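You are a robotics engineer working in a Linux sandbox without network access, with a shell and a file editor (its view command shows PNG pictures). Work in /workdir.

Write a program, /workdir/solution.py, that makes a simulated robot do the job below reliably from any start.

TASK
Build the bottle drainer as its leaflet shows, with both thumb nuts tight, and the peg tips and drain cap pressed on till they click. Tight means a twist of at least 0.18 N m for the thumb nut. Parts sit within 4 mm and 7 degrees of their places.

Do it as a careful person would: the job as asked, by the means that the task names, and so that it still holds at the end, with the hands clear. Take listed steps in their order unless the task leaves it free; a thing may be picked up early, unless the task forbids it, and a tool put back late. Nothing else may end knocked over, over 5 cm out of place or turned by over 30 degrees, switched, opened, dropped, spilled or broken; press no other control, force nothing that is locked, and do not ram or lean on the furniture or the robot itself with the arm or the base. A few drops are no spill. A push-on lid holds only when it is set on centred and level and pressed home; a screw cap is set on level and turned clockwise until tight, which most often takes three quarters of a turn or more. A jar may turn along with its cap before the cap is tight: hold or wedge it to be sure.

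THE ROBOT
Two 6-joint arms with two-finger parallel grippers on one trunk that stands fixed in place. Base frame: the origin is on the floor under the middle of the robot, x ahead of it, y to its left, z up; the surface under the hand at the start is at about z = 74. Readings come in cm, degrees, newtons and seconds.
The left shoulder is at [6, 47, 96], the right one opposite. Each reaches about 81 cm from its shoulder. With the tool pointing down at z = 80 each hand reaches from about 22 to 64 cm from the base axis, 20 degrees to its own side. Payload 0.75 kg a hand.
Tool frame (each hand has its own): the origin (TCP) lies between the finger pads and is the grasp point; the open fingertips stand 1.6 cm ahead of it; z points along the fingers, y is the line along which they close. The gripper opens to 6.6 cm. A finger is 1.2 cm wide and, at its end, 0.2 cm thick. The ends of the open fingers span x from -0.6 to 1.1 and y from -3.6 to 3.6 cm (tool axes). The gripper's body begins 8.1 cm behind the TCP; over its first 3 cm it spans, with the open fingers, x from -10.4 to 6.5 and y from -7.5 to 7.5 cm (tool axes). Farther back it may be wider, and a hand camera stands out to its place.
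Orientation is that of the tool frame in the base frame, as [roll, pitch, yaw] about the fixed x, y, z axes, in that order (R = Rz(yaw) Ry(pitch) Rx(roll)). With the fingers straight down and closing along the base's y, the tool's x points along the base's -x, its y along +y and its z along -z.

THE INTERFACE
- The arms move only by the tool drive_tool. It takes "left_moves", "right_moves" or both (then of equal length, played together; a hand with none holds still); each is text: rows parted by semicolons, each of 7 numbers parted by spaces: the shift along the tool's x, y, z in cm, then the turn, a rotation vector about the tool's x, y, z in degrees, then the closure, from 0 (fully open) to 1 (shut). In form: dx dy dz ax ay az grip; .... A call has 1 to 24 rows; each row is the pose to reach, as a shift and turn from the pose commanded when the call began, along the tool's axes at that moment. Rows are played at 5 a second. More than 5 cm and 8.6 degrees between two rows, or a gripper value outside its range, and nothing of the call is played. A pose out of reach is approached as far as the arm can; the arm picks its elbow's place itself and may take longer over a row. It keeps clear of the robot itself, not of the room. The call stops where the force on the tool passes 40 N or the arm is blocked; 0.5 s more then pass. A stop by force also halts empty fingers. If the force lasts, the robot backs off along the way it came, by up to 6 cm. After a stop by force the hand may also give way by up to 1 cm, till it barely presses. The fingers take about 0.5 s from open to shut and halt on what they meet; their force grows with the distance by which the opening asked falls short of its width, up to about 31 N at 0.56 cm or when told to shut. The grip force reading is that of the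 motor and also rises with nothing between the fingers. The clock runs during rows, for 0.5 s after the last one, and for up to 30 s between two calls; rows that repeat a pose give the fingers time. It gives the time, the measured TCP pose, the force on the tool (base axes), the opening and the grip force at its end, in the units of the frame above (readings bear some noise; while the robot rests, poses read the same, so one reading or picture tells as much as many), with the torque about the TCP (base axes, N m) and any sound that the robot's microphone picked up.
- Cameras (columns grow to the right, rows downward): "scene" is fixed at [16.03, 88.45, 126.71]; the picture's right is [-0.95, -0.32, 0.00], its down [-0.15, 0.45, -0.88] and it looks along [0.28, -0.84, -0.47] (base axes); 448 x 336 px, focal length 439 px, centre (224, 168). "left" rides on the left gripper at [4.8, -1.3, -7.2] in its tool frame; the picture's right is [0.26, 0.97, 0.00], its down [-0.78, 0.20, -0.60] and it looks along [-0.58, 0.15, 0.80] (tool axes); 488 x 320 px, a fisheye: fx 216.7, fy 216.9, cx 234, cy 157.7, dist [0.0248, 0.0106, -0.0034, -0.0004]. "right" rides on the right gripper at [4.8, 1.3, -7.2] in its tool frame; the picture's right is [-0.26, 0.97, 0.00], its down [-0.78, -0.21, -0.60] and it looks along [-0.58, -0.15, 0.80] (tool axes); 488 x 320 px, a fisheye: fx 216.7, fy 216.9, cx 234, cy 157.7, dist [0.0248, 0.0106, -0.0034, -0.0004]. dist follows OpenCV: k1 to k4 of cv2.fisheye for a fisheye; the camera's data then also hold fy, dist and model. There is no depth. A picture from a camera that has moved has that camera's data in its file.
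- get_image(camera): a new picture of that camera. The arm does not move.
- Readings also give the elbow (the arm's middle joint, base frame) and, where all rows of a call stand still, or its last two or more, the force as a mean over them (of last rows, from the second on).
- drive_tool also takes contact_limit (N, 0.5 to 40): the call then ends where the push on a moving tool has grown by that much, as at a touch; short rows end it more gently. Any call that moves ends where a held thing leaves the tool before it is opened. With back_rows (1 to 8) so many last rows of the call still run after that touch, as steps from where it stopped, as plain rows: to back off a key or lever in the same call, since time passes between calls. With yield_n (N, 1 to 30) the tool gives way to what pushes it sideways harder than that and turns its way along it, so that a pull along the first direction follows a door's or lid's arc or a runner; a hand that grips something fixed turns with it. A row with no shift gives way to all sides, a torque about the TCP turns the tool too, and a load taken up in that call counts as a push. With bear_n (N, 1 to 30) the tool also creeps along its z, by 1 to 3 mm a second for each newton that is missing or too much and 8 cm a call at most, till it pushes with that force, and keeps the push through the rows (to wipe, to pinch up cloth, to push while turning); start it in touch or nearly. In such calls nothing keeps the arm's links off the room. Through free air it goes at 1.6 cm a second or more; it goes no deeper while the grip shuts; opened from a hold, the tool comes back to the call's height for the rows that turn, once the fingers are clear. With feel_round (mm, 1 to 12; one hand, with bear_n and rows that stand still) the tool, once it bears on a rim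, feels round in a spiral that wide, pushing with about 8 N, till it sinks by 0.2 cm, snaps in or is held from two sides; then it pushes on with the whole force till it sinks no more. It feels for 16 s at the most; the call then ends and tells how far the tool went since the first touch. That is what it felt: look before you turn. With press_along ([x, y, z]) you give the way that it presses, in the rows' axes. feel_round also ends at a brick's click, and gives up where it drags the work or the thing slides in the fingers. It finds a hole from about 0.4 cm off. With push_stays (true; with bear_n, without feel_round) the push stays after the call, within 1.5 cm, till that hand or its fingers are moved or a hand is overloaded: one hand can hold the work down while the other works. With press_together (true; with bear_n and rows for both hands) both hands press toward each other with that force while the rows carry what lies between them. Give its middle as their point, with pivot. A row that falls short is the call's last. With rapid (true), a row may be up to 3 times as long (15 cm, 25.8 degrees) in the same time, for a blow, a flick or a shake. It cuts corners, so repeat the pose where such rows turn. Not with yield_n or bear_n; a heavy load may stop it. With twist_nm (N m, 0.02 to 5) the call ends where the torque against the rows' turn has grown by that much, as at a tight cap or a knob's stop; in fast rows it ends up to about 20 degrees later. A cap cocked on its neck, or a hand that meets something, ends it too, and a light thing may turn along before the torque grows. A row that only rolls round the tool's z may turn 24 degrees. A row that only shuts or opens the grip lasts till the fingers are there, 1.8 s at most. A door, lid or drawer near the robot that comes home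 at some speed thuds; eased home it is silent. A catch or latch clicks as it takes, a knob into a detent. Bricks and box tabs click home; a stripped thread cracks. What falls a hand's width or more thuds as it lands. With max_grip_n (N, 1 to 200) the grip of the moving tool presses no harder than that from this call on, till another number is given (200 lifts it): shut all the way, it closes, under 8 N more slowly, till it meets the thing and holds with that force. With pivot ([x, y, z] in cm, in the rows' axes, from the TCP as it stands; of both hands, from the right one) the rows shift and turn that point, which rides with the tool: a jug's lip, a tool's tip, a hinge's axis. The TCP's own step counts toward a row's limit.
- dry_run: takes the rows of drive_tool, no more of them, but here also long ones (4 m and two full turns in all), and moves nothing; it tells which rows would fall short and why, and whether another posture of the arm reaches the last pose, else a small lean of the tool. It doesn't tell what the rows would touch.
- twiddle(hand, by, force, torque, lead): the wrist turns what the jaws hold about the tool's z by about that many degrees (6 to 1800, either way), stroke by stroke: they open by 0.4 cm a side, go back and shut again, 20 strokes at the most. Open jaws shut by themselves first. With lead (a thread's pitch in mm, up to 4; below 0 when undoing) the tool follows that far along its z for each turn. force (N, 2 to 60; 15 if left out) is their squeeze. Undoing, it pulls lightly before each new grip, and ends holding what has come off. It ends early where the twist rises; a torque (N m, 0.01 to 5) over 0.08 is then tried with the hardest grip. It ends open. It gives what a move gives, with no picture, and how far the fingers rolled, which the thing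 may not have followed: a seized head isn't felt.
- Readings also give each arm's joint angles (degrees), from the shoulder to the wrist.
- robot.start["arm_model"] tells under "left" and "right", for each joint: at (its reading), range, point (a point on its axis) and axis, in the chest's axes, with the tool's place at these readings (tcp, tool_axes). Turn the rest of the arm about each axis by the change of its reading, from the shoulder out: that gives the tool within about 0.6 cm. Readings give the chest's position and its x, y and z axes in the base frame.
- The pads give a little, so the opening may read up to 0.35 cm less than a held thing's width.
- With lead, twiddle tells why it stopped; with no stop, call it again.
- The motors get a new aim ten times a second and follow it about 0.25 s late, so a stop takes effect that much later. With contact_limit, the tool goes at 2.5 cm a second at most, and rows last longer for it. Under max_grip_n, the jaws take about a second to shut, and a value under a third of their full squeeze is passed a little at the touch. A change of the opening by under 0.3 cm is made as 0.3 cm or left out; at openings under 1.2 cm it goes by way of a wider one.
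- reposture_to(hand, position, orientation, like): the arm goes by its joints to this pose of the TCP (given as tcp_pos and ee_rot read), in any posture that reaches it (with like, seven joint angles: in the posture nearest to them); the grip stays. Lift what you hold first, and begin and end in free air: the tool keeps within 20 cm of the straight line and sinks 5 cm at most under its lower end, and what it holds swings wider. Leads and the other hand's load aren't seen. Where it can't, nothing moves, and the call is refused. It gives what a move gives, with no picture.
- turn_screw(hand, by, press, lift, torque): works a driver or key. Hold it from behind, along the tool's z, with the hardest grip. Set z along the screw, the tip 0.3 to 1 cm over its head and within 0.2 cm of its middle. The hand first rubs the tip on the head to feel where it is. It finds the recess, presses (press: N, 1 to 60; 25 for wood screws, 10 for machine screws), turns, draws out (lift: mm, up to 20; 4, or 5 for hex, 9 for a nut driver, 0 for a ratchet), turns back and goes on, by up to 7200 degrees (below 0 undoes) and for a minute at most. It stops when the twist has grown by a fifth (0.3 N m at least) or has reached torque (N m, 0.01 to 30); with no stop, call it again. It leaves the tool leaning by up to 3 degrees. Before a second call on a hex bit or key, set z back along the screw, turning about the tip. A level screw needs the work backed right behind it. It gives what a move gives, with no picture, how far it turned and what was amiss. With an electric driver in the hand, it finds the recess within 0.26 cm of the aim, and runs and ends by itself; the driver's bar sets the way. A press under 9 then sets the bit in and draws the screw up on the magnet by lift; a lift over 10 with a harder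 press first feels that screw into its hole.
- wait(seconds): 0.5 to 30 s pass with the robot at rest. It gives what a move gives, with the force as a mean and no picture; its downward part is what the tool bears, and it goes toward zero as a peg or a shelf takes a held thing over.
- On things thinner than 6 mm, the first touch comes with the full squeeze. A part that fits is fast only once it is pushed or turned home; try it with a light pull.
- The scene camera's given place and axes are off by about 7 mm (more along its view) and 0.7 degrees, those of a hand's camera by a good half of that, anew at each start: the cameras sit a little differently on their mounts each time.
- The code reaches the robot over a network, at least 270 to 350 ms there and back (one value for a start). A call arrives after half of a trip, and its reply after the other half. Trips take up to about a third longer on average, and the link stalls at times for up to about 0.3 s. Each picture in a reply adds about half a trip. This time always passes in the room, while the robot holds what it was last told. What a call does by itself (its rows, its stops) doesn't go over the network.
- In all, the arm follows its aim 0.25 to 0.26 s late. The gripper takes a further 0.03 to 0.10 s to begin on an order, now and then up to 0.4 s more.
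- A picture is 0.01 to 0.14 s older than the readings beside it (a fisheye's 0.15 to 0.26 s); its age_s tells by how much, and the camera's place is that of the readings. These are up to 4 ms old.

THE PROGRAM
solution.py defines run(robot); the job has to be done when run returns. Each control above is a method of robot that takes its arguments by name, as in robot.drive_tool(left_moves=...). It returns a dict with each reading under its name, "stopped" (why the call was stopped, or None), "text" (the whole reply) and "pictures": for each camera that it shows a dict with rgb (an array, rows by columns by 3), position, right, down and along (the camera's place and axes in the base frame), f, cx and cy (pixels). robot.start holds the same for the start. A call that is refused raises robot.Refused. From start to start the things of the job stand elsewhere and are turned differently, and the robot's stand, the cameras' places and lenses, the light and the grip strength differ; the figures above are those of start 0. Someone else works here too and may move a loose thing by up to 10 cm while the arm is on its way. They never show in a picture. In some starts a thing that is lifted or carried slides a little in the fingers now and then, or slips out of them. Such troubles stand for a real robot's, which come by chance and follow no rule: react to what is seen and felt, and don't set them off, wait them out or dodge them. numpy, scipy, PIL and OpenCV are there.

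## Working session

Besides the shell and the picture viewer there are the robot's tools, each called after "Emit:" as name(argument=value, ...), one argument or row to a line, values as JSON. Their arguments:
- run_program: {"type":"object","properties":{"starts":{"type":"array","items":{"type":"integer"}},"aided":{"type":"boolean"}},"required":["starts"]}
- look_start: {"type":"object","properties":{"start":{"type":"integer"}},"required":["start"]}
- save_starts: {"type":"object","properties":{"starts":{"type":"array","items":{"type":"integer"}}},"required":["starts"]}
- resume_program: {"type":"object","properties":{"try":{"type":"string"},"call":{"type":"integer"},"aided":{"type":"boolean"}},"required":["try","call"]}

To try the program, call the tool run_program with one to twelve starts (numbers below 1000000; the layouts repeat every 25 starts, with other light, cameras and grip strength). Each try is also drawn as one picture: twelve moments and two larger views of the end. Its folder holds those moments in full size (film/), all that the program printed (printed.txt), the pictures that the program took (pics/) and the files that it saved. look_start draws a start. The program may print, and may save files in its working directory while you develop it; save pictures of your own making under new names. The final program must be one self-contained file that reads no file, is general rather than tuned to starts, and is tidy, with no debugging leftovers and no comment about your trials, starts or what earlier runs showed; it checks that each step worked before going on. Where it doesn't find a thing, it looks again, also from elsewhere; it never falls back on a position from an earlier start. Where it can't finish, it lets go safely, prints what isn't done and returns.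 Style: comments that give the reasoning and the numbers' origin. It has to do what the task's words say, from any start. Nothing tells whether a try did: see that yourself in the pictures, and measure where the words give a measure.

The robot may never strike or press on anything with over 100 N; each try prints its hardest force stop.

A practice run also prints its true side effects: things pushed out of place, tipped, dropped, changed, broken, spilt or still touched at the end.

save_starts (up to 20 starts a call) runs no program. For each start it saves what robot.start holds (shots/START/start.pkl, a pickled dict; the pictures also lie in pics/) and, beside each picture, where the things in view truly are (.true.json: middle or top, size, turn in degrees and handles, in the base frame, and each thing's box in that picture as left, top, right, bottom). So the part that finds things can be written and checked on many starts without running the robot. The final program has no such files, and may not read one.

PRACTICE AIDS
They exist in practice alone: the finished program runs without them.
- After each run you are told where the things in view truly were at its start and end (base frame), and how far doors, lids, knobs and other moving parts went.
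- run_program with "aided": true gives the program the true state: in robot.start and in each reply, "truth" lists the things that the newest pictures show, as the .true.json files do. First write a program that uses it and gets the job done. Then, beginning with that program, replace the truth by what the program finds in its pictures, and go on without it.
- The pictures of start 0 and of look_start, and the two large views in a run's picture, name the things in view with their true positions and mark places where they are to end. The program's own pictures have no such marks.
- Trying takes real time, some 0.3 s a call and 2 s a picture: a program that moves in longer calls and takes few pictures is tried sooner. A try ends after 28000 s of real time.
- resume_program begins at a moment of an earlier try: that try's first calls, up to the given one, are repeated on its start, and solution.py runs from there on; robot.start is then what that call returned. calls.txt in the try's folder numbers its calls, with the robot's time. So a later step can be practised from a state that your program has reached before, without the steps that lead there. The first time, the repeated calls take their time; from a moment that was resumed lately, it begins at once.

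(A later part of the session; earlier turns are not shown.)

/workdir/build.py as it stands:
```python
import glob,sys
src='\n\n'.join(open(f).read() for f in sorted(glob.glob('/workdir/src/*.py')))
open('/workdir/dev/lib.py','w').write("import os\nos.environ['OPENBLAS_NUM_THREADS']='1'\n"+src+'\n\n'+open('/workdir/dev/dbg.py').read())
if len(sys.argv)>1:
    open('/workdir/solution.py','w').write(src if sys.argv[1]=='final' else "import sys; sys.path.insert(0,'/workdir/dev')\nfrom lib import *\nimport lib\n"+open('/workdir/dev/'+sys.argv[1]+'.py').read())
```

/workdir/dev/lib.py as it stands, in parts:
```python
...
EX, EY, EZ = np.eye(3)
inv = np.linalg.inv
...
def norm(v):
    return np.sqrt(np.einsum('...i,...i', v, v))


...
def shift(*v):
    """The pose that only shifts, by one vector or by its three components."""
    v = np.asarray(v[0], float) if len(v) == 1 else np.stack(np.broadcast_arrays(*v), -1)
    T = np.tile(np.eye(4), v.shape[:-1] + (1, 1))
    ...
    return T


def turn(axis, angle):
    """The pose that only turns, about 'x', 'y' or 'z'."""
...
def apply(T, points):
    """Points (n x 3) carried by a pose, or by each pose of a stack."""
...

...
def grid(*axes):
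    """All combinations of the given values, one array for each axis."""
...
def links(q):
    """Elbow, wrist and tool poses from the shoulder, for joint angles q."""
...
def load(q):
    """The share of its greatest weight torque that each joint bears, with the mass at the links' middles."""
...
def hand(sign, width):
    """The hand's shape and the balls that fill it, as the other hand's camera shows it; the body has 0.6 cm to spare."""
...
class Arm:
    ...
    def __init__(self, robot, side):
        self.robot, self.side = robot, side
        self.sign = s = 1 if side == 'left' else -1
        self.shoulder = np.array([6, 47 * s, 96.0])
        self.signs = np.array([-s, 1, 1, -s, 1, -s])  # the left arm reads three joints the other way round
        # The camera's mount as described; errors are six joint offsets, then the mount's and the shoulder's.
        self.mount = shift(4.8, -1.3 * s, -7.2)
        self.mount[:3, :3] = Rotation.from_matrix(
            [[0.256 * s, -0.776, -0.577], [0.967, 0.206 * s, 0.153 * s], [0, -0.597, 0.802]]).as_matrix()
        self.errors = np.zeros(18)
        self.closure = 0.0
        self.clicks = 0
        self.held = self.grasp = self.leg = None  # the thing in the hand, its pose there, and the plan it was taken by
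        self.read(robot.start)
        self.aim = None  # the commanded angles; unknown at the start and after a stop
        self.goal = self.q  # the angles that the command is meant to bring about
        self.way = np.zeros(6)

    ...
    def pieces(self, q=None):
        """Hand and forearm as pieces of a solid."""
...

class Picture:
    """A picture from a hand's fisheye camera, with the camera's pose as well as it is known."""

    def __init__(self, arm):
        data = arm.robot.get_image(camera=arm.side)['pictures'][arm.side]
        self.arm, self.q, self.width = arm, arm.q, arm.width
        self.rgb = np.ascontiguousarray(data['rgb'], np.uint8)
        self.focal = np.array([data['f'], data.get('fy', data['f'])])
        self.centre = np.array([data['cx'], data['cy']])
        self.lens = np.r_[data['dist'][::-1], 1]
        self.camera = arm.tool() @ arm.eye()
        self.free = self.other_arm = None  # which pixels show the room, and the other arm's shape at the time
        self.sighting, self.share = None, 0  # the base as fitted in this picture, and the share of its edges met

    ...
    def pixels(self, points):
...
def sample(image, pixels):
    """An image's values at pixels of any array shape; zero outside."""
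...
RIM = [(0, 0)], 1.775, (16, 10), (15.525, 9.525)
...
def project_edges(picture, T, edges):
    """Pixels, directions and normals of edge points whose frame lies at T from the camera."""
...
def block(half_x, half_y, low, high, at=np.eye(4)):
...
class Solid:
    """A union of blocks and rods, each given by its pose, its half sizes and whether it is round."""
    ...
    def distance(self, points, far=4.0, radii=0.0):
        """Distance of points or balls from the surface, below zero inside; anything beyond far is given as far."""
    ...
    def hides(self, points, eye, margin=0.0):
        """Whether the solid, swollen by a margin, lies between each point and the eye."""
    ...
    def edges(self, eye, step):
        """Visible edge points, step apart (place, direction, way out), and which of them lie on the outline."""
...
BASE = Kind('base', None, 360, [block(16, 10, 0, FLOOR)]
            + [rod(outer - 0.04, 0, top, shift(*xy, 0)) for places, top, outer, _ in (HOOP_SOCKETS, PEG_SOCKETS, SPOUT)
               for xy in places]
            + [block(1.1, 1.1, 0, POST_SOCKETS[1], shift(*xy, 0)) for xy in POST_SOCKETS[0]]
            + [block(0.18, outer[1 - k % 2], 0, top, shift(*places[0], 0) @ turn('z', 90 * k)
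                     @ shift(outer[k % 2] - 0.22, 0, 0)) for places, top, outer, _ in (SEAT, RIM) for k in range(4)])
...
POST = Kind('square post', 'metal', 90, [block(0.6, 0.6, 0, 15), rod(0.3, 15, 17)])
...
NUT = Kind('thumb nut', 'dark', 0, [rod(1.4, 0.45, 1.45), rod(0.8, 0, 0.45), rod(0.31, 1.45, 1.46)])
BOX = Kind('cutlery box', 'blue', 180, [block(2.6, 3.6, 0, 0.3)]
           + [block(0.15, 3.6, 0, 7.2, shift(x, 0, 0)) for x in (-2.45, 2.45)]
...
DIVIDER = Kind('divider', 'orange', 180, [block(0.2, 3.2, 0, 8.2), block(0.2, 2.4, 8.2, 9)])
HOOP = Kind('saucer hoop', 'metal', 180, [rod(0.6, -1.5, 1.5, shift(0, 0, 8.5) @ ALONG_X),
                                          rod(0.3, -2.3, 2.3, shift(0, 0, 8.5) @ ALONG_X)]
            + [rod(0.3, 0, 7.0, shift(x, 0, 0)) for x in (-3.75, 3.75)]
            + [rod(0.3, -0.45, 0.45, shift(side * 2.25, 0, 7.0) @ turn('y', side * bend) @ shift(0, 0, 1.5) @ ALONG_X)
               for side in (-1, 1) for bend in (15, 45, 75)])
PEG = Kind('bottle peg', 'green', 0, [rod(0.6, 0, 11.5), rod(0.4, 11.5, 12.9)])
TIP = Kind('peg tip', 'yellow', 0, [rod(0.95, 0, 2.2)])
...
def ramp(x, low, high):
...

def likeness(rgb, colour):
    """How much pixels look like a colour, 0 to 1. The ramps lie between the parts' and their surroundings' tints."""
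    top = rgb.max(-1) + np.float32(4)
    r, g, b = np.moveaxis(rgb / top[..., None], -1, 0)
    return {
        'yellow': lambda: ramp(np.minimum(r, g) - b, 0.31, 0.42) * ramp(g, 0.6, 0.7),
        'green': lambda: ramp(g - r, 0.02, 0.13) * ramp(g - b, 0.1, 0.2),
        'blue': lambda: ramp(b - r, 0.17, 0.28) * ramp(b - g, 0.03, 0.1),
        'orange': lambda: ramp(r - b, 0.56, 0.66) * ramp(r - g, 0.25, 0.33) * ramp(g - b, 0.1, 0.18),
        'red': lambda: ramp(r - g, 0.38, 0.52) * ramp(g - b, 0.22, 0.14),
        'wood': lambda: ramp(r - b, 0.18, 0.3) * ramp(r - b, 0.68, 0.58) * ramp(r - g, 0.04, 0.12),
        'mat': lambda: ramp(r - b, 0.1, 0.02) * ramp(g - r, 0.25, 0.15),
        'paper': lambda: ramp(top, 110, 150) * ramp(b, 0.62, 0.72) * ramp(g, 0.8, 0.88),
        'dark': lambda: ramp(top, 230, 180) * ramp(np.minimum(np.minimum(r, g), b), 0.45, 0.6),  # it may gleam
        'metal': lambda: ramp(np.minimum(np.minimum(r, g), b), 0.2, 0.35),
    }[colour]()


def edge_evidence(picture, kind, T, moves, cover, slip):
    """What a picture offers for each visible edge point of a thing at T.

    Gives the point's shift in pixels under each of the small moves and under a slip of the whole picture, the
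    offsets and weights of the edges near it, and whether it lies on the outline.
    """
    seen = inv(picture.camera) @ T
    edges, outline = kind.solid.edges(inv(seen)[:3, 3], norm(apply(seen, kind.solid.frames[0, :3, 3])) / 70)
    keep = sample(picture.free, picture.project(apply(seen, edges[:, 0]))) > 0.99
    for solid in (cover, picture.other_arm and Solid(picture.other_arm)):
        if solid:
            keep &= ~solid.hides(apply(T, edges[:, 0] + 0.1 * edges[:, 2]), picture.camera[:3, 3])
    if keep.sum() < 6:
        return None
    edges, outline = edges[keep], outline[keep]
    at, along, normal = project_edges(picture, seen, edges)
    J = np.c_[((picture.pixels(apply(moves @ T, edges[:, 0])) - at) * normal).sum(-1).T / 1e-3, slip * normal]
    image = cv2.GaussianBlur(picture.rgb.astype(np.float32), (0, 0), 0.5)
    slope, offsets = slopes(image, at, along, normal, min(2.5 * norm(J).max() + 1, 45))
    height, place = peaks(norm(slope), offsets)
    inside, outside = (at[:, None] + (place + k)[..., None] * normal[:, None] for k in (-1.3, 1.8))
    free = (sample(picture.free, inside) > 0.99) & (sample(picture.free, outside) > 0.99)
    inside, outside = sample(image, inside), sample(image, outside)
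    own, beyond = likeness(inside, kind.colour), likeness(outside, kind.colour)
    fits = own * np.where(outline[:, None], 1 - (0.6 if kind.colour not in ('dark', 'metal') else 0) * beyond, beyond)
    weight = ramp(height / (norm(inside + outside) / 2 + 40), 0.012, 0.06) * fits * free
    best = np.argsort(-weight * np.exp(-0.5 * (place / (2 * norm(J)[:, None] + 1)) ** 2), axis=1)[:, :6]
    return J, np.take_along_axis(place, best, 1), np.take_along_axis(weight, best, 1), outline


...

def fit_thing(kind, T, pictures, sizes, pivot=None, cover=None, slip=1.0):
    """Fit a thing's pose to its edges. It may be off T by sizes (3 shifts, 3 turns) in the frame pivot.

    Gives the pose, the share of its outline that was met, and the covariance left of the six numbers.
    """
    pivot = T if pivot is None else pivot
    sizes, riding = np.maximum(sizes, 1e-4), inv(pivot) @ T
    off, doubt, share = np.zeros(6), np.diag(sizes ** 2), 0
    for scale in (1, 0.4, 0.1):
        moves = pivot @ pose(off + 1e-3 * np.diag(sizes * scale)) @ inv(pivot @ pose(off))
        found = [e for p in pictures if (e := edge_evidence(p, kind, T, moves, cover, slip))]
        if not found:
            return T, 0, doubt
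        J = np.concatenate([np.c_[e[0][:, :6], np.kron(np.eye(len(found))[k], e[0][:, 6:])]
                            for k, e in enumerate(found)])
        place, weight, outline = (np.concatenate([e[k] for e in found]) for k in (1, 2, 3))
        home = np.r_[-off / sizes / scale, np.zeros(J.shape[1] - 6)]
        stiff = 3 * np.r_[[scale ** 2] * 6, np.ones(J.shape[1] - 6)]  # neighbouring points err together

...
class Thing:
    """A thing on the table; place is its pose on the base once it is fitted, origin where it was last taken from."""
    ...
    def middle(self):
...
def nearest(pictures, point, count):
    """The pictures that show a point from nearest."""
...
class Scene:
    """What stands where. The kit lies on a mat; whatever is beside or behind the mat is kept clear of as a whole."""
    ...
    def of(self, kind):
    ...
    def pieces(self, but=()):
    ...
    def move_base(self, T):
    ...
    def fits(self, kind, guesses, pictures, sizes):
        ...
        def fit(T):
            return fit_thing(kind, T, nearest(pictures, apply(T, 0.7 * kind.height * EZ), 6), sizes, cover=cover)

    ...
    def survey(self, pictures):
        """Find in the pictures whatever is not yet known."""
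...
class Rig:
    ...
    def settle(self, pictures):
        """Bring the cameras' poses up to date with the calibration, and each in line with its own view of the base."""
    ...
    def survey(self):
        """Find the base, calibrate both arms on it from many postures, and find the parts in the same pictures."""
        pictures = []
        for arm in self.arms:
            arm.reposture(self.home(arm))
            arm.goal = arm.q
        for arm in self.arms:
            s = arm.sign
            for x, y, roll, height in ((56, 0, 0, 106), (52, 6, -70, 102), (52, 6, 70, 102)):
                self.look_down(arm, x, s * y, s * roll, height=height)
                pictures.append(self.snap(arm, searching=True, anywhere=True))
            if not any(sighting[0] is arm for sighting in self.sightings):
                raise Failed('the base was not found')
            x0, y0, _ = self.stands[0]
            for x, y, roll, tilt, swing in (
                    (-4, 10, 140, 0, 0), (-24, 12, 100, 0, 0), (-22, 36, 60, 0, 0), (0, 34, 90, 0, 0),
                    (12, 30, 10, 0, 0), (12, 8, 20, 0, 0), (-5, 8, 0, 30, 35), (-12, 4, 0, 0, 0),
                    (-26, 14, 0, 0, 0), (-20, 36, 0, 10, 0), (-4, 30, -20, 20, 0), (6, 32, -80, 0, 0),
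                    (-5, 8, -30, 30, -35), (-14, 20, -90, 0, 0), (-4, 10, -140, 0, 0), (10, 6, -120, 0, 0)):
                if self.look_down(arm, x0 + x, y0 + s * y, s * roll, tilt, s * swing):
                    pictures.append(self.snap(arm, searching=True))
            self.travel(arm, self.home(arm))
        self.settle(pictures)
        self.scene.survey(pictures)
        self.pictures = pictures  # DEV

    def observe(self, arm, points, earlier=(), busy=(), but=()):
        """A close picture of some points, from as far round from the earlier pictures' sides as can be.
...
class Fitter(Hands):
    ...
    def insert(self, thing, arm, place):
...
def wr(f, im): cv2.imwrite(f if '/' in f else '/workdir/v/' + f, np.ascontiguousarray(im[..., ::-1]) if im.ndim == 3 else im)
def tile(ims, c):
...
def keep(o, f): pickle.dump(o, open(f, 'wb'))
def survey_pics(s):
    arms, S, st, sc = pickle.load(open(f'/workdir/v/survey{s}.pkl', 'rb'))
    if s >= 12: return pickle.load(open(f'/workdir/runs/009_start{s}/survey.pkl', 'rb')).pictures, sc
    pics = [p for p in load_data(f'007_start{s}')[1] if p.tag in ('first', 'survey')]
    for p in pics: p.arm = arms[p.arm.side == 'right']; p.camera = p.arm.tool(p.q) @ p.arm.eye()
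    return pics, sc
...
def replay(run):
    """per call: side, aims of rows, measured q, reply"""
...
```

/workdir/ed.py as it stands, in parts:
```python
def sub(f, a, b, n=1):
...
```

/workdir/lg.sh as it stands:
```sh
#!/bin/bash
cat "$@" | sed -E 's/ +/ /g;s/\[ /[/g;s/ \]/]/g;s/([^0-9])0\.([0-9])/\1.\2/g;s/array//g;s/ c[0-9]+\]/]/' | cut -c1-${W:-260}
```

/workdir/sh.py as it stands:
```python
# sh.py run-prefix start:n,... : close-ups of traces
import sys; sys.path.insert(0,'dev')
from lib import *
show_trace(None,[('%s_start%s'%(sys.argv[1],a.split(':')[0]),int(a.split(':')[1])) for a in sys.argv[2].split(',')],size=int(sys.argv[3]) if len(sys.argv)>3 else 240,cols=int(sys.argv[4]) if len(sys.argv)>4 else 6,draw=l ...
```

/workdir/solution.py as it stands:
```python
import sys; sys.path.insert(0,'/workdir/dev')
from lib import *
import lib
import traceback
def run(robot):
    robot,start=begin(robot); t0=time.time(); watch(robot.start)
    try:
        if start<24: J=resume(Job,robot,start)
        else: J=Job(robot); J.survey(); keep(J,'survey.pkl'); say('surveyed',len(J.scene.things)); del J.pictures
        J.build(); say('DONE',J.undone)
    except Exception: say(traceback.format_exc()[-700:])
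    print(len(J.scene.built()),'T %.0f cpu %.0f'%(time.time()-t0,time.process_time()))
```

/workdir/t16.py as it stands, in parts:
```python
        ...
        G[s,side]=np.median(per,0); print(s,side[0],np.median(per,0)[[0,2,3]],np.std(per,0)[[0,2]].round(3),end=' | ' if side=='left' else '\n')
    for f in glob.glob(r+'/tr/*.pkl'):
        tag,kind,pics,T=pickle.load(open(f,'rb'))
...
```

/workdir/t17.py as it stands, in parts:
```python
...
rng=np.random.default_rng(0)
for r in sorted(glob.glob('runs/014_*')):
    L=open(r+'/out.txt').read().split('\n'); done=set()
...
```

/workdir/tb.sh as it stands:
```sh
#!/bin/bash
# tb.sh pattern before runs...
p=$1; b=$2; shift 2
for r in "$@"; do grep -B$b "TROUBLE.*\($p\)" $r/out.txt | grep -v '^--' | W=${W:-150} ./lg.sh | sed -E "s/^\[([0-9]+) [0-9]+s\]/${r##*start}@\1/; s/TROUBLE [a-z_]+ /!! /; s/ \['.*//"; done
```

View /workdir/v/a.png

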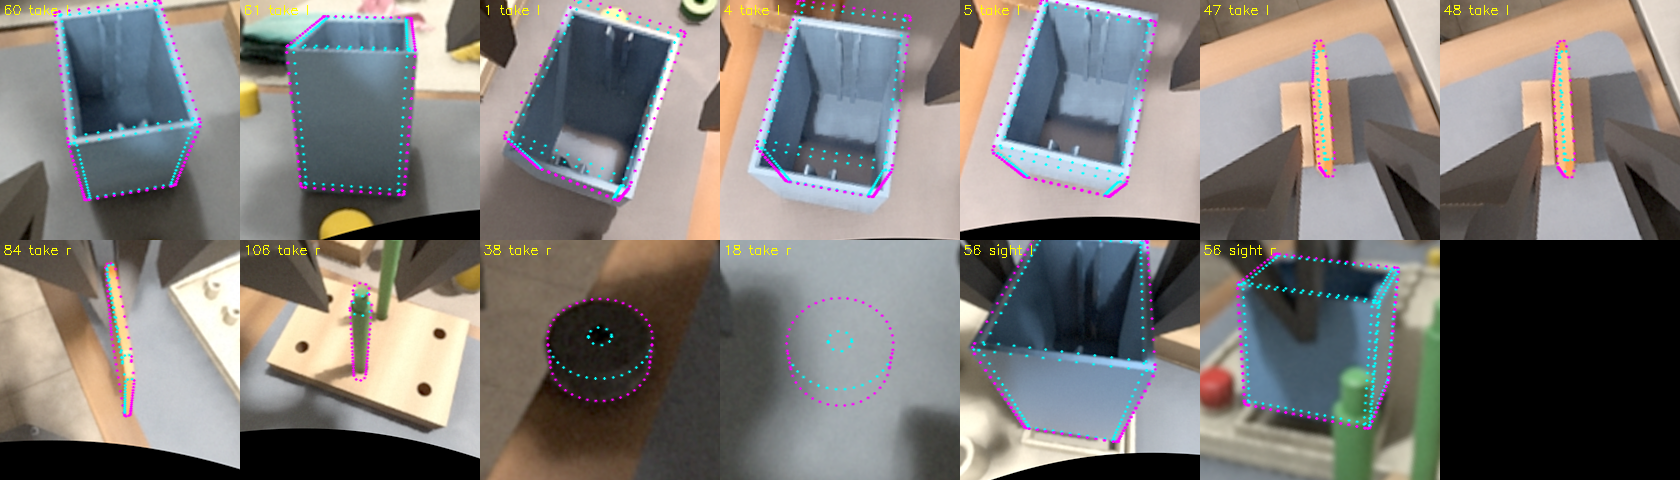

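```bash
cd /workdir; cat > t18.py <<'E'
# per picture: tint of mat, of fingers, of whole picture; colours of the part
import sys,glob; sys.path.insert(0,'dev')
from lib import *
D=[]
for r in sorted(glob.glob('runs/014_*')):
    J=pickle.load(open(r+'/survey.pkl','rb')); s=int(r[-2:])
    x,y=grid(np.arange(-17,18,1.),np.arange(-36,37,1.)); P=apply(J.scene.mat,np.c_[x,y,0*x]); P=P[Solid(J.scene.pieces()).distance(P)>1.5]
    for f in glob.glob(r+'/tr/*.pkl'):
        tag,kind,pics,T=pickle.load(open(f,'rb'))
        if kind is BASE or tag=='nut': continue
        for p in pics:
            uv=p.pixels(P); c=sample(p.rgb,uv)[sample(p.free,uv)>.99].astype(float); c=c[(c.max(1)<245)&(c.min(1)>25)]
            mat=np.median(c/c[:,1:2],0) if len(c)>40 else np.full(3,np.nan)
            circ=cv2.circle(np.zeros(p.free.shape,np.uint8),p.centre.astype(int),225,1,-1)
            m=cv2.erode(np.uint8(p.free<.5)*circ,np.ones((25,25)))>0; c=p.rgb[m].astype(float); c=c[(c.max(1)<120)]+1
            fin=np.median(c/c[:,1:2],0); fin=c.mean(0)/c.mean(0)[1]
            whole=p.rgb.mean((0,1)); whole/=whole[1]
            seen=inv(p.camera)@T; E,o=kind.solid.edges(inv(seen)[:3,3],.4); at,al,n=project_edges(p,seen,E[o]); uv=at-2*n
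            c=sample(p.rgb,uv)[sample(p.free,uv)>.99]
            if len(c)>8: D.append((s,p.arm.side,kind.name,tag,c,mat,fin,whole,int(f.split('/')[-1][:-4])))
keep(D,'v/col2.pkl')
for s,side,k,tag,c,mat,fin,whole,n in sorted(D,key=lambda d:(d[0],d[-1])):
    if k=='cutlery box' and tag=='take' and s in(35,36,41,44,45,38): c=c+1.; print(s,n,side[0],'box',np.median(c/c[:,1:2],0)[::2],'mat',mat[::2],'fin',fin[::2],'all',whole[::2])
for name in ('cutlery box','bottle peg','divider'):
    A=np.array([np.log([np.median((d[4]+1.)/(d[4][:,1:2]+1.),0),d[5],d[6],d[7]]) for d in D if d[2]==name]); A=A[np.isfinite(A).all((1,2))][:,:,::2]
    iq=lambda x: np.ptp(np.percentile(x,[10,90],axis=0),axis=0)
    print(name,len(A),'raw',iq(A[:,0]),'/mat',iq(A[:,0]-A[:,1]),'/fin',iq(A[:,0]-A[:,2]),'mat',iq(A[:,1]),'fin',iq(A[:,2]),'mat/fin',iq(A[:,1]-A[:,2]),np.exp(np.median(A,0)).ravel())
E
python t18.py
```

```text
35 1 l box [0.86 1.12] mat [0.99 0.98] fin [1.16 0.78] all [1.06 0.86]
35 60 l box [0.84 1.08] mat [0.98 0.99] fin [1.12 0.82] all [1.08 0.86]
35 61 l box [0.81 1.09] mat [0.98 0.99] fin [1.16 0.78] all [1.14 0.81]
35 62 l box [0.84 1.08] mat [0.98 0.99] fin [1.12 0.82] all [1.08 0.86]
35 63 l box [0.83 1.09] mat [0.98 0.99] fin [1.11 0.83] all [1.08 0.86]
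35 64 r box [0.81 1.14] mat [0.97 1.01] fin [1.13 0.8 ] all [1.07 0.88]
36 55 l box [0.77 1.24] mat [0.94 1.07] fin [1.09 0.89] all [1.04 0.95]
38 54 l box [0.79 1.19] mat [0.99 1.02] fin [1.14 0.86] all [1.09 0.88]
41 1 l box [0.92 1.11] mat [1.12 0.95] fin [1.38 0.72] all [1.21 0.83]
41 4 l box [0.85 1.13] mat [1.12 0.95] fin [1.3  0.79] all [1.22 0.83]
41 5 l box [1.07 1.  ] mat [1.12 0.95] fin [1.3  0.79] all [1.21 0.84]
41 6 l box [1.07 1.  ] mat [1.12 0.95] fin [1.31 0.79] all [1.22 0.83]
41 7 l box [1.06 1.  ] mat [1.12 0.95] fin [1.4  0.68] all [1.23 0.83]
44 44 l box [0.82 1.2 ] mat [1.   1.05] fin [1.17 0.86] all [1.05 0.95]
45 74 l box [0.79 1.21] mat [1.   1.07] fin [1.17 0.83] all [1.12 0.86]
45 79 l box [0.79 1.22] mat [1.03 1.  ] fin [1.18 0.82] all [1.09 0.87]
45 82 l box [0.8  1.21] mat [0.81 1.19] fin [1.17 0.83] all [1.12 0.86]
45 85 l box [0.85 1.17] mat [1.03 1.01] fin [1.16 0.86] all [1.12 0.87]
cutlery box 123 raw [0.19 0.23] /mat [0.19 0.17] /fin [0.21 0.18] mat [0.13 0.19] fin [0.16 0.15] mat/fin [0.08 0.1 ] [0.84 1.13 0.98 1.02 1.13 0.85 1.06 0.89]
bottle peg 180 raw [0.17 0.15] /mat [0.14 0.23] /fin [0.13 0.17] mat [0.11 0.18] fin [0.09 0.11] mat/fin [0.09 0.22] [0.8  0.6  1.   1.01 1.12 0.84 1.07 0.87]
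divider 47 raw [0.8 1. ] /mat [0.81 0.98] /fin [0.79 0.93] mat [0.08 0.12] fin [0.1  0.13] mat/fin [0.08 0.12] [1.47 0.76 0.98 1.01 1.11 0.85 1.07 0.87]
```

```bash
cd /workdir; cat t2.py; cat > /tmp/p.py <<'E'
from ed import *
sub('b',"""        self.closure = 0.0
""","""        self.gains = np.ones(3)  # the camera's white balance
        self.closure = 0.0
""")
sub('c',"""        self.rgb = np.ascontiguousarray(data['rgb'], np.uint8)
""","""        self.rgb = balanced(data['rgb'], arm.gains)
""")
sub('c',"""class Picture:
""","""def balanced(rgb, gains):
    return np.ascontiguousarray(np.minimum(np.rint(rgb * np.float32(gains / gains.min())), 255), np.uint8)


class Picture:
""")
sub('f',"""def likeness(rgb, colour):
    \"\"\"How much pixels look like a colour, 0 to 1. The ramps lie between the parts' and their surroundings' tints.\"\"\"
    top = rgb.max(-1) + np.float32(4)
    r, g, b = np.moveaxis(rgb / top[..., None], -1, 0)
""","""def balance(arm, pictures, base):
    \"\"\"Take the cast of light and camera out of an arm's pictures: the mat round the base gets its usual tint.\"\"\"
    x, y = grid(np.arange(-22, 23), np.arange(-16, 17))
    ring = apply(base, np.c_[x, y, 0 * x][(abs(x) > RIM[2][0] + 2) | (abs(y) > RIM[2][1] + 2)])
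    rgb = np.concatenate([sample(p.rgb, p.pixels(ring))[sample(p.free, p.pixels(ring)) > 0.99] for p in pictures]) + 1.0
    gains = (0.97, 1, 1.04) / np.median(rgb / rgb[:, 1:2], 0)
    arm.gains = arm.gains * gains
    for picture in pictures:
        picture.rgb = balanced(picture.rgb, gains)


def likeness(rgb, colour):
    \"\"\"How much pixels look like a colour, 0 to 1. The ramps lie between the parts' and their surroundings' tints.\"\"\"
    top = rgb.max(-1) + np.float32(4)  # with this pedestal, black and its noise count as grey
    r, g, b = np.moveaxis((rgb + np.float32(4)) / top[..., None], -1, 0)
""")
sub('f',"def edge_evidence(picture, kind, T, moves, cover, slip):","def edge_evidence(picture, kind, T, moves, cover, slip, lenience):")
sub('f',"""    fits = own * np.where(outline[:, None], 1 - (0.6 if kind.colour not in ('dark', 'metal') else 0) * beyond, beyond)
""","""    fits = own * np.where(outline[:, None], 1 - (0.6 if kind.colour not in ('dark', 'metal') else 0) * beyond, beyond)
    fits = lenience + (1 - lenience) * fits
""")
sub('f',"cover=None, slip=1.0):","cover=None, slip=1.0, lenience=0.35):")
sub('f',"""    Gives the pose, the share of its outline that was met, and the covariance left of the six numbers.
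""","""    Shade and glare spoil colours, so an edge of the wrong colour still counts by lenience. Gives the pose, the
    share of its outline that was met, and the covariance left of the six numbers.
""")
sub('f',"moves, cover, slip))]","moves, cover, slip, lenience))]")
sub('g',"sizes, cover=cover)","sizes, cover=cover, lenience=0)")
sub('h',"""        self.settle(pictures)
        self.scene.survey(pictures)
""","""        self.settle(pictures)
        for arm in self.arms:
            balance(arm, [picture for picture in pictures if picture.arm is arm], self.scene.base.pose)
        self.scene.survey(pictures)
""")
E
PYTHONPATH=. python /tmp/p.py; python build.py; cat > t19.py <<'E'
import sys,glob; sys.path.insert(0,'dev')
from lib import *
R={}; rng=np.random.default_rng(0)
for r in sorted(glob.glob('runs/014_*'))[int(sys.argv[1])::2]:
    J=pickle.load(open(r+'/survey.pkl','rb')); s=int(r[-2:]); G={}
    for a in J.arms: a.gains=np.ones(3); balance(a,[p for p in J.pictures if p.arm is a],J.scene.base.pose); G[a.side]=a.gains
    for f in glob.glob(r+'/tr/*.pkl'):
        tag,kind,pics,T=pickle.load(open(f,'rb'))
        if kind is BASE or tag!='take': continue
        play=Thing(kind,T,kind in(PEG,POST,HOOP,DIVIDER)).play(); s0=fit_thing(kind,T,pics,play,lenience=0)[1]
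        for p in pics: p.rgb=balanced(p.rgb,G[p.arm.side])
        s1=fit_thing(kind,T,pics,play,lenience=0)[1]; T2,s2,_=fit_thing(kind,T,pics,play)
        gone=[fit_thing(kind,shift(apply(turn('z',rng.uniform(0,360)),(rng.uniform(2,3),0,0)))@T,pics,play)[1] for _ in range(2)]
        R.setdefault(kind.name,[]).append((s,int(f.split('/')[-1][:-4]),s0,s1,s2,norm(apply(T2,kind.height*.8*EZ)-apply(T,kind.height*.8*EZ)),*gone))
keep(R,'v/sh%s.pkl'%sys.argv[1])
E
python t19.py 0 & python t19.py 1; wait; cat > t20.py <<'E'
import pickle,numpy as np
np.set_printoptions(precision=2,suppress=True,linewidth=200)
A,B=[pickle.load(open('v/sh%d.pkl'%i,'rb')) for i in (0,1)]
for k in {**A,**B}:
    X=np.array(A.get(k,[])+B.get(k,[])); print(k,len(X),'old',np.sort(X[:,2])[:4],'wb',np.sort(X[:,3])[:4],'len',np.sort(X[:,4])[:5],np.median(X[:,4]).round(2),'moved',np.sort(X[:,5])[-3:],'gone',np.percentile(X[:,6:],[50,80,95]))
E
python t20.py
```

```text
import sys; sys.path.insert(0,'dev')
from lib import *
for s in range(int(sys.argv[1]),24,2):
    pics,old=survey_pics(s); arms,S,st,_=pickle.load(open(f'v/survey{s}.pkl','rb'))
    sc=Scene(); sc.move_base(old.base.pose); sc.survey(pics)
    print(s,len(sc.things),(sc.leaflet[:2,3]-sc.mat[:2,3]-(19,0)).round(1),round(heading(sc.leaflet[:3,0])),end='; ')
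    pickle.dump((arms,S,st,sc),open(f'v/survey{s}.pkl','wb'))
thumb nut 32 old [0.14 0.57 0.59 0.59] wb [0.15 0.59 0.6  0.61] len [0.15 0.6  0.61 0.62 0.64] 0.77 moved [0.11 0.11 0.18] gone [0.18 0.24 0.29]
bottle peg 20 old [0.2  0.22 0.24 0.31] wb [0.27 0.3  0.34 0.35] len [0.39 0.43 0.43 0.44 0.44] 0.53 moved [0.11 0.13 0.16] gone [0.14 0.27 0.41]
cross bar 14 old [0.44 0.47 0.53 0.59] wb [0.17 0.49 0.51 0.52] len [0.39 0.52 0.53 0.59 0.61] 0.64 moved [0.16 0.26 0.27] gone [0.27 0.44 0.68]
cutlery box 28 old [0.11 0.13 0.18 0.19] wb [0.29 0.35 0.4  0.44] len [0.36 0.48 0.48 0.51 0.56] 0.72 moved [0.35 0.47 0.48] gone [0.16 0.24 0.32]
saucer hoop 32 old [0.67 0.67 0.68 0.7 ] wb [0.67 0.67 0.68 0.7 ] len [0.67 0.67 0.68 0.7  0.71] 0.77 moved [0.09 0.14 0.17] gone [0.26 0.35 0.44]
square post 30 old [0.49 0.56 0.56 0.57] wb [0.5  0.57 0.57 0.58] len [0.5  0.57 0.57 0.58 0.61] 0.7 moved [0.18 0.21 0.25] gone [0.34 0.5  0.67]
divider 11 old [0.23 0.28 0.28 0.29] wb [0.06 0.14 0.2  0.26] len [0.32 0.36 0.38 0.41 0.43] 0.45 moved [0.09 0.25 0.27] gone [0.08 0.17 0.31]
drain cap 20 old [0.   0.   0.44 0.48] wb [0.   0.   0.44 0.45] len [0.01 0.02 0.51 0.52 0.53] 0.61 moved [0.06 0.06 0.09] gone [0.09 0.12 0.16]
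peg tip 16 old [0.   0.47 0.49 0.5 ] wb [0.   0.44 0.46 0.53] len [0.08 0.47 0.49 0.49 0.56] 0.58 moved [0.16 0.16 0.25] gone [0.05 0.09 0.11]
```

```bash
cd /workdir; cat > t21.py <<'E'
import sys,glob; sys.path.insert(0,'dev')
from lib import *
C={}
for r in sorted(glob.glob('runs/014_*')):
    J=pickle.load(open(r+'/survey.pkl','rb')); sc=J.scene; cover=Solid(sc.pieces())
    for a in J.arms: a.gains=np.ones(3); balance(a,[p for p in J.pictures if p.arm is a],sc.base.pose)
    x,y=grid(np.arange(-17,18,2.),np.arange(-36,37,2.)); M=apply(sc.mat,np.c_[x,y,0*x+.02])
    x,y=grid(np.arange(-15,15,1.),np.array([-41,-40,40,41.])); W=apply(sc.mat,np.c_[x,y,0*x+.02])
    for p in J.pictures:
        for n,P in (('mat',M),('table',W)):
            uv=p.pixels(P); C.setdefault(n,[]).append(sample(p.rgb,uv)[(sample(p.free,uv)>.99)&~cover.hides(P,p.camera[:3,3],.3)&(norm(P-p.camera[:3,3])<50)])
    for t in sc.things[1:]:
        for p in nearest(J.pictures,t.middle(),6):
            seen=inv(p.camera)@t.pose; E,o=t.kind.solid.edges(inv(seen)[:3,3],.4); at,al,n=project_edges(p,seen,E[o]); uv=at-1.3*n
            C.setdefault(t.kind.name,[]).append(sample(p.rgb,uv)[(sample(p.free,uv)>.99)&~cover.hides(apply(t.pose,E[o,0]+.1*E[o,2]),p.camera[:3,3])])
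ims=[]
for n in ('mat','table','rack','cutlery box','divider','cross bar','bottle peg','peg tip','drain cap','thumb nut'):
    c=np.concatenate(C[n])+4.; r,g,b=(c/c.max(1)[:,None]).T
    H=np.histogram2d(g-b,r-g,(120,120),((-.3,.9),(-.4,.8)))[0][::-1]; im=cv2.applyColorMap(np.uint8(255*(cv2.GaussianBlur(H,(0,0),.7)/cv2.GaussianBlur(H,(0,0),.7).max())**.35),cv2.COLORMAP_INFERNO)[...,::-1]
    im=cv2.resize(im,(300,300),interpolation=cv2.INTER_LINEAR)
    for k in range(0,300,25): im[k]=np.maximum(im[k],150 if k==225 else 60); im[:,k]=np.maximum(im[:,k],150 if k==100 else 60)
    cv2.putText(im,n,(3,14),0,.5,(255,255,255),1); ims.append(im)
wr('a.png',tile(ims,5)); keep({k:np.concatenate(v) for k,v in C.items()},'v/col3.pkl')
E
python t21.py
```

```text
(no output)
```

View /workdir/v/a.png

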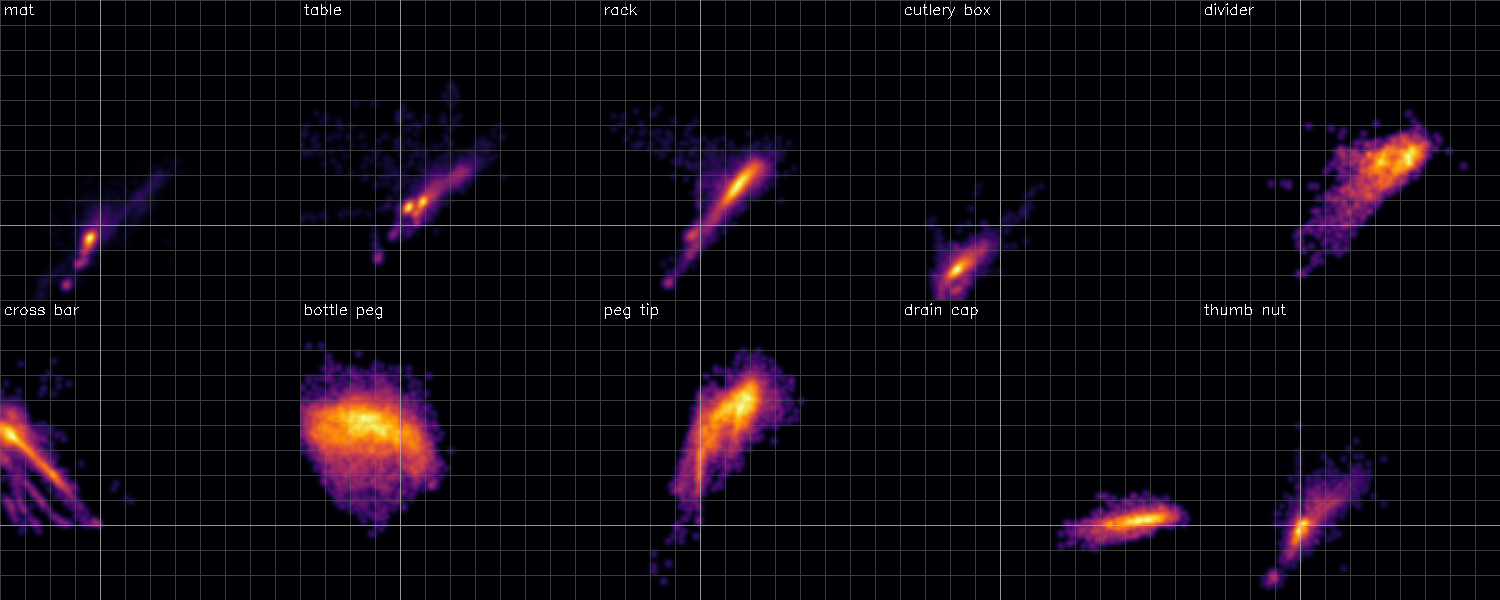

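```bash
cd /workdir; cat > /tmp/p.py <<'E'
from ed import *
sub('f',"ramp(np.minimum(r, g) - b, 0.31, 0.42)","ramp(np.minimum(r, g) - b, 0.28, 0.38)")
sub('f',"ramp(g - r, 0.02, 0.13) * ramp(g - b, 0.1, 0.2)","ramp(g - r, 0.01, 0.11) * ramp(g - b, 0.04, 0.14)")
sub('f',"ramp(b - r, 0.17, 0.28)","ramp(b - r, 0.16, 0.27)")
sub('f',"ramp(r - b, 0.56, 0.66) * ramp(r - g, 0.25, 0.33) * ramp(g - b, 0.1, 0.18)","ramp(r - b, 0.5, 0.6) * ramp(r - g, 0.22, 0.3) * ramp(g - b, 0.08, 0.15)")
sub('f',"ramp(r - g, 0.38, 0.52) * ramp(g - b, 0.22, 0.14)","ramp(r - g, 0.33, 0.46) * ramp(g - b, 0.18, 0.1)")
sub('f',"ramp(r - b, 0.18, 0.3) * ramp(r - b, 0.68, 0.58) * ramp(r - g, 0.04, 0.12)","ramp(r - b, 0.14, 0.26) * ramp(r - b, 0.64, 0.54) * ramp(r - g, 0.03, 0.1)")
E
PYTHONPATH=. python /tmp/p.py; python build.py; cat > t22.py <<'E'
# survey again on saved pictures, against the earlier result
import sys,glob; sys.path.insert(0,'dev')
from lib import *
for s in (list(range(24))+list(range(35,47)))[int(sys.argv[1])::2]:
    if s<24: pics,old=survey_pics(s)
    else: J=pickle.load(open(f'runs/014_start{s}/survey.pkl','rb')); pics,old=J.pictures,J.scene
    for a in {p.arm for p in pics}: a.gains=np.ones(3); balance(a,[p for p in pics if p.arm is a],old.base.pose)
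    sc=Scene(); sc.move_base(old.base.pose); sc.survey(pics)
    d=[(min([norm((t.pose-o.pose)[:3,3]) for o in old.of(t.kind)]+[99]),t.kind.name) for t in sc.things]
    print(s,len(old.things),len(sc.things),[(round(x,1),n) for x,n in d if x>.5],'mat %.1f leaf %.1f'%(norm((sc.mat-old.mat)[:3,3]),norm((sc.leaflet-old.leaflet)[:3,3])),end='; ',flush=True)
E
(python t22.py 0 > /tmp/a0 & python t22.py 1 > /tmp/a1; wait); cat /tmp/a0 /tmp/a1 | sed 's/np.float64//g'
```

```text
0 24 24 [] mat 0.3 leaf 0.3; 2 24 24 [] mat 0.9 leaf 1.1; 4 24 24 [] mat 1.2 leaf 0.1; 6 24 24 [] mat 0.7 leaf 0.3; 8 24 24 [] mat 0.0 leaf 0.4; 10 24 24 [] mat 0.0 leaf 0.5; 12 24 24 [] mat 0.9 leaf 0.4; 14 24 24 [] mat 0.3 leaf 0.6; 16 24 24 [] mat 0.4 leaf 0.3; 18 24 24 [] mat 0.0 leaf 0.1; 20 24 24 [] mat 1.8 leaf 0.3; 22 24 24 [((1.0), 'rack')] mat 0.0 leaf 0.5; 35 24 24 [] mat 1.2 leaf 0.5; 37 24 24 [] mat 0.6 leaf 0.2; 39 24 24 [((0.6), 'divider'), ((0.6), 'stand')] mat 0.3 leaf 0.4; 41 24 24 [] mat 0.9 leaf 0.2; 43 23 24 [(99, 'cutlery box')] mat 2.4 leaf 0.3; 45 24 24 [] mat 0.6 leaf 0.7; 1 24 19 [] mat 1.8 leaf 0.5; 3 24 24 [] mat 0.4 leaf 0.4; 5 24 24 [] mat 1.8 leaf 0.3; 7 24 24 [] mat 0.3 leaf 0.2; 9 24 24 [] mat 0.0 leaf 0.2; 11 24 19 [] mat 1.8 leaf 0.3; 13 24 24 [] mat 2.1 leaf 0.1; 15 24 24 [] mat 0.0 leaf 0.2; 17 24 24 [] mat 0.3 leaf 0.4; 19 24 24 [] mat 0.0 leaf 0.3; 21 24 24 [] mat 0.3 leaf 0.3; 23 24 24 [] mat 0.0 leaf 0.1; 36 24 16 [] mat 0.4 leaf 0.3; 38 24 24 [] mat 0.0 leaf 0.1; 40 24 24 [] mat 0.0 leaf 0.1; 42 24 24 [] mat 0.3 leaf 0.1; 44 24 24 [] mat 0.0 leaf 0.4; 46 24 24 [] mat 0.3 leaf 0.5; 
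```

```bash
cd /workdir; W=150 ./tb.sh "out of reach" 3 runs/014_start38; W=150 ./tb.sh "out of reach" 2 runs/014_start40 | head -8; grep -h "TROUBLE.*out of reach" runs/014_start{38,40}/out.txt | cut -c1-200;  W=120 ./tb.sh "go home" 9 runs/014_start42 runs/014_start46
```

```text
38@321 ===== thumb nut L0 1.25
38@326 #25 take thumb nut base [63] share .67 off [-.03 .05 .01 0. 0. -0.]
38@328 ! ["left hand out of reach, approached as far as the arm can: row 4 (row 4: the arm would meet the robot's body; short by .4 cm and .0 degr
38@328 !! the left arm was stopped: out of reach
38@340 ===== thumb nut L15 1.70
38@342 #26 take thumb nut base [54] share .57 off [.14 .03 -.01 -0. 0. -0.]
38@344 ! ["left hand out of reach, approached as far as the arm can: row 5 (row 5: the arm would meet the robot's body; short by .4 cm and .0 degr
38@344 !! the left arm was stopped: out of reach
40@210 #14 take cross bar base [55] share .64 off [.01 -.08 -0. 0. 0. -.1]
40@212 ! ["left hand out of reach, approached as far as the arm can: row 9 (row 9: the arm would meet the robot's body; short by .7 cm and .0 degr
40@212 !! the left arm was stopped: out of reach
40@227 #15 take cross bar base [55] share .53 off [-.01 -.04 0. -0. -0. -.16]
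40@229 ! ["left hand out of reach, approached as far as the arm can: row 3 (row 3: the arm would meet the robot's body; short by .8 cm and .0 degr
40@229 !! the left arm was stopped: out of reach
40@245 #16 take cross bar base [45] share .72 off [-.03 0. -.01 0. 0. .1]
40@247 ! ["left hand out of reach, approached as far as the arm can: row 2 (row 2: the arm would meet the robot's body; short by .4 cm and .0 degr
[328 880s c75] TROUBLE fit the left arm was stopped: out of reach ['fit', 'fetch', 'take', 'creep', 'slide']
[344 927s c75] TROUBLE fit the left arm was stopped: out of reach ['fit', 'fetch', 'take', 'creep', 'slide']
[212 552s c53] TROUBLE fit the left arm was stopped: out of reach ['fit', 'fetch', 'take', 'creep', 'slide']
[229 598s c54] TROUBLE fit the left arm was stopped: out of reach ['fit', 'fetch', 'take', 'creep', 'slide']
[247 646s c55] TROUBLE fit the left arm was stopped: out of reach ['fit', 'fetch', 'take', 'creep', 'slide']
[263 689s c56] TROUBLE fit the left arm was stopped: out of reach ['fit', 'fetch', 'take', 'creep', 'slide']
42@172 held [.71 .73 .7 .69 .7 .7]
42@172 #9 sight square post base [-100, 62] share .71 unsure .045 off [.02 .02 -.01 .15 -1.19 .4]
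42@175 in [.01 .1 2.24] entry 3.40
42@177 press 8.00 [.16 .12 .76]
42@178 press 11.20 [.06 .17 .75]
42@179 press 14.40 [.08 .11 .73]
42@180 press 17.60 [.08 .08 .72]
42@181 press 20.80 [.03 .15 .69]
42@182 press 24.00 [-.14 .22 .54]
42@184 !! the square post did not go home
42@196 ===== square post L55 1.66
42@202 #10 sight square post base [-100, 59] share .68 unsure .045 off [-.02 -.02 -.07 .04 -.45 1.22]
42@205 in [.07 .01 2.26] entry 3.40
42@207 press 8.00 [.02 .04 .46]
42@208 press 11.20 [.01 .02 .46]
42@209 press 14.40 [-.01 0. .43]
42@210 press 17.60 [-.07 .09 .34]
42@211 press 20.80 [-.07 .06 .32]
42@212 press 24.00 [-.15 .15 .24]
42@214 !! the square post did not go home
46@167 held [.62 .66 .58 .58 .61 .5]
46@167 #9 sight square post base [-100, 53] share .62 unsure .046 off [0. .05 -.15 .93 -2.67 -.48]
46@170 in [.05 .04 1.88] entry 3.40
46@172 press 8.00 [.04 .14 .43]
46@173 press 11.20 [.06 .13 .43]
46@174 press 14.40 [.05 .15 .41]
46@175 press 17.60 [.06 .25 .38]
46@176 press 20.80 [.04 .25 .35]
46@177 press 24.00 [-0. .23 .27]
46@179 !! the square post did not go home
```

```bash
cd /workdir; W=125 ./tb.sh "did not enter" 11 runs/014_start{38,45,44,46} | grep -v " held"
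```

```text
38@152 looked again [43.53 27.17 74.] []
38@152 ===== drain cap L10 1.63
38@154 #6 take drain cap base [-100] share .59 off [-.07 -.08 -.01 -0. 0. -0.]
38@157 gripped 2.26 [.12 -.15 -.35]
38@165 #7 sight drain cap base [52, 48] share .48 unsure .061 off [-.14 .03 -.21 .36 -15.58 .15]
38@168 in [-1.68 2.85 .12] entry 1.25
38@172 #8 sight drain cap base [61, 38] share .58 unsure .047 off [.03 0. -.06 .02 1.06 -0.]
38@175 in [-1.34 2.43 -.06] entry 1.25
38@179 #9 sight drain cap base [60, 38] share .53 unsure .048 off [-.01 0. -.02 -0. -.32 -0.]
38@182 in [-1.58 2.69 .12] entry 1.25
38@183 !! the drain cap did not enter its seat
45@106 ===== drain cap R15 1.30
45@108 #3 take drain cap base [-100] share .59 off [.09 -.11 0. 0. -0. -0.]
45@111 gripped 2.28 [.09 .13 -.06]
45@118 #4 sight drain cap base [49, 58] share .48 unsure .067 off [-.09 -0. -.32 -.05 -14.93 -.02]
45@121 in [-.41 -.44 1.1] entry 1.25
45@125 #5 sight drain cap base [55, 58] share .55 unsure .047 off [-.34 -.01 .28 -.16 -8.32 -.05]
45@128 in [-2.38 -2.41 .53] entry 1.25
45@132 #6 sight drain cap base [62, 60] share .64 unsure .050 off [-.02 .04 .02 .08 .21 -.09]
45@135 in [-2.26 -2.33 .47] entry 1.25
45@136 !! the drain cap did not enter its seat
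44@152 #7 take square post base [-100] share .76 off [.02 .07 -0. .26 .19 -.61]
44@155 gripped 1.10 [.1 .07 .1]
44@160 #8 take square post base [78] share .90 off [-.15 -.16 -.11 -.71 .72 .67]
44@163 gripped 1.10 [-.03 -.06 -.09]
44@172 #9 sight square post base [-100, 52] share .80 unsure .052 off [-.21 .02 -.11 .26 -.38 .9]
44@175 in [.33 -.22 2.97] entry 3.40
44@179 #10 sight square post base [-100, 54] share .81 unsure .052 off [.07 -.01 .03 .94 1.13 .91]
44@182 in [.2 -.04 2.95] entry 3.40
44@186 #11 sight square post base [-100, 54] share .78 unsure .052 off [-.02 -0. .01 -.28 .24 -.1]
44@189 in [.25 -.16 3.01] entry 3.40
44@190 !! the square post did not enter its seat
46@177 press 24.00 [-0. .23 .27]
46@179 !! the square post did not go home
46@190 looked again [60.05 3.56 75.] []
46@190 ===== square post L60 1.70
46@195 #10 sight square post base [-100, 63] share .63 unsure .046 off [-.07 -.01 -.36 -.08 -.67 1.25]
46@198 in [.01 -.07 3.13] entry 3.40
46@202 #11 sight square post base [-100, 59] share .65 unsure .044 off [.11 .02 .08 .13 .04 .5]
46@205 in [.35 -.06 3.11] entry 3.40
46@209 #12 sight square post base [-100, 62] share .63 unsure .044 off [-.02 -.01 -0. .24 1.65 .44]
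46@212 in [.25 -.19 3.25] entry 3.40
46@213 !! the square post did not enter its seat
```

```bash
cd /workdir; cat > t23.py <<'E'
# all poses near the trunk: my clearance, and whether the robot complained
import sys,glob,re; sys.path.insert(0,'dev')
from lib import *
trunk=Solid([block(15.2,60,0,93)])
for r in sorted(glob.glob('runs/014_*')):
    bad={int(l[1:].split()[0]):re.search(r'short by ([\d.]+)',l).group(1) for l in open(r+'/out.txt') if "robot's body" in l}
    try: R=replay(r[5:])
    except Exception: continue
    out=[]
    for n,side,aims,q,o in R:
        s=1 if side=='left' else -1; T=shift(6,47*s,96)@links(aims[-1])[2]; B=hand(s,3.0)[1]; g=trunk.distance(apply(T,B[:,:3]),9.,B[:,3])
        out.append((g.min(),n,side[0],bad.get(n),T[:3,3].round(1),T[:3,0].round(1),T[:3,2].round(1),B[g.argmin()].round(1),apply(T,B[g.argmin(),:3]).round(1)))
    for o in [o for o in out if o[3]]+sorted([o for o in out if not o[3] and o[0]<2.5],key=lambda o:o[0])[:1]: print(r[-2:],'%.1f'%o[0],*o[1:])
E
python t23.py | ./lg.sh
```

```text
36 1.1 252 l None [24.7 7.2 81.4] [-.1 1. -.1] [-0. -.1 -1.] [.7 -6.6 -9.4 2.] [18.3 8.8 90.8]
38 .7 328 l .4 [22.6 7.8 76.] [-.9 -.5 -0.] [0. -0. -1.] [6.1 -1.3 -8.4 1.6] [17.5 3.9 84.3]
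38 .3 344 l .4 [22.9 7.4 76.4] [.5 .8 -.2] [-.1 -.2 -1.] [-10. -.8 -12.2 2.8] [18.3 2.5 90.7]
38 .3 345 l None [22.9 7.4 76.4] [.5 .8 -.2] [-.1 -.2 -1.] [-10. -.8 -12.2 2.8] [18.3 2.5 90.7]
40 .3 212 l .7 [23.5 5.5 76.6] [.1 .9 -.4] [-.1 -.4 -.9] [-.7 -6.6 -9.4 2.] [17.5 9.6 85.5]
40 .4 229 l .8 [23.5 5.6 76.7] [.1 .9 -.5] [-.1 -.5 -.9] [-.7 -6.6 -9.4 2.] [17.6 10.5 85.3]
40 .5 247 l .4 [23.3 4.2 76.6] [.1 .7 -.7] [-.1 -.7 -.7] [-.7 -6.6 -9.4 2.] [17.7 11.2 83.8]
40 .5 263 l .5 [23.3 4.1 76.7] [.1 .7 -.7] [-.1 -.7 -.7] [-.7 -6.6 -9.4 2.] [17.7 11.1 83.9]
40 .3 213 l None [23.5 5.5 76.6] [.1 .9 -.4] [-.1 -.4 -.9] [-.7 -6.6 -9.4 2.] [17.5 9.6 85.5]
```

```bash
cd /workdir; python sh.py 014 38:7,38:8,45:4,45:5,44:9,44:10,46:10,46:11 200 8; grep -A14 "did not enter" runs/014_start38/out.txt | W=130 ./lg.sh | head -15; python tt.py 014_start38 165 169 | cut -c1-200
```

```text
[183 499s] TROUBLE fit the drain cap did not enter its seat ['fit', 'insert', 'enter']
[207 564s] looked again [50.36 26.35 73.99] []
[207 564s] ===== drain cap L15 2.25
[209 570s] #10 take drain cap base [-100] share .68 off [-.01 -.02 -.01 0. 0. -0.]
[212 576s] gripped 2.30 [.05 .03 -.05]
[219 595s] held [.48 .48 .53]
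[219 595s] #11 sight drain cap base [57, 45] share .53 unsure .069 off [.33 .03 -.15 .07 7.26 .01]
[222 604s] in [.03 -.06 .42] entry 1.25
[223 605s] press 8.00 [.01 .07 .13]
[224 607s] ! ['heard: snap']
[224 607s] press 11.20 [.12 0. .01]
[227 612s] ===== square post R45+L55 5.72
[229 646s] #12 take square post base [48] share .68 off [-.04 -.01 -0. -.4 -.54 -1.08]
[232 653s] gripped 1.10 [-.13 .02 -.13]
[237 670s] held [.74 .81 .73 .7 .75 .73]
166 l 23 rz -0 g1.0 T [-0.14, -0.18, 0.03] F [-4.0, 6.8, -0.7] w 2.26 ff 30.0 
167 l 21 rz -0 g1.0 T [0.37, 0.11, -0.01] F [15.4, -27.8, -4.3] w 2.26 ff 29.9 
168 l 23 rz 0 g1.0 T [0.19, 0.3, 0.04] F [3.7, -2.4, 5.4] w 2.26 ff 30.6 
169 l 13 rz -0 g1.0 T [-0.18, -0.12, -0.04] F [6.9, -13.5, -6.4] w 2.26 ff 29.4 
```

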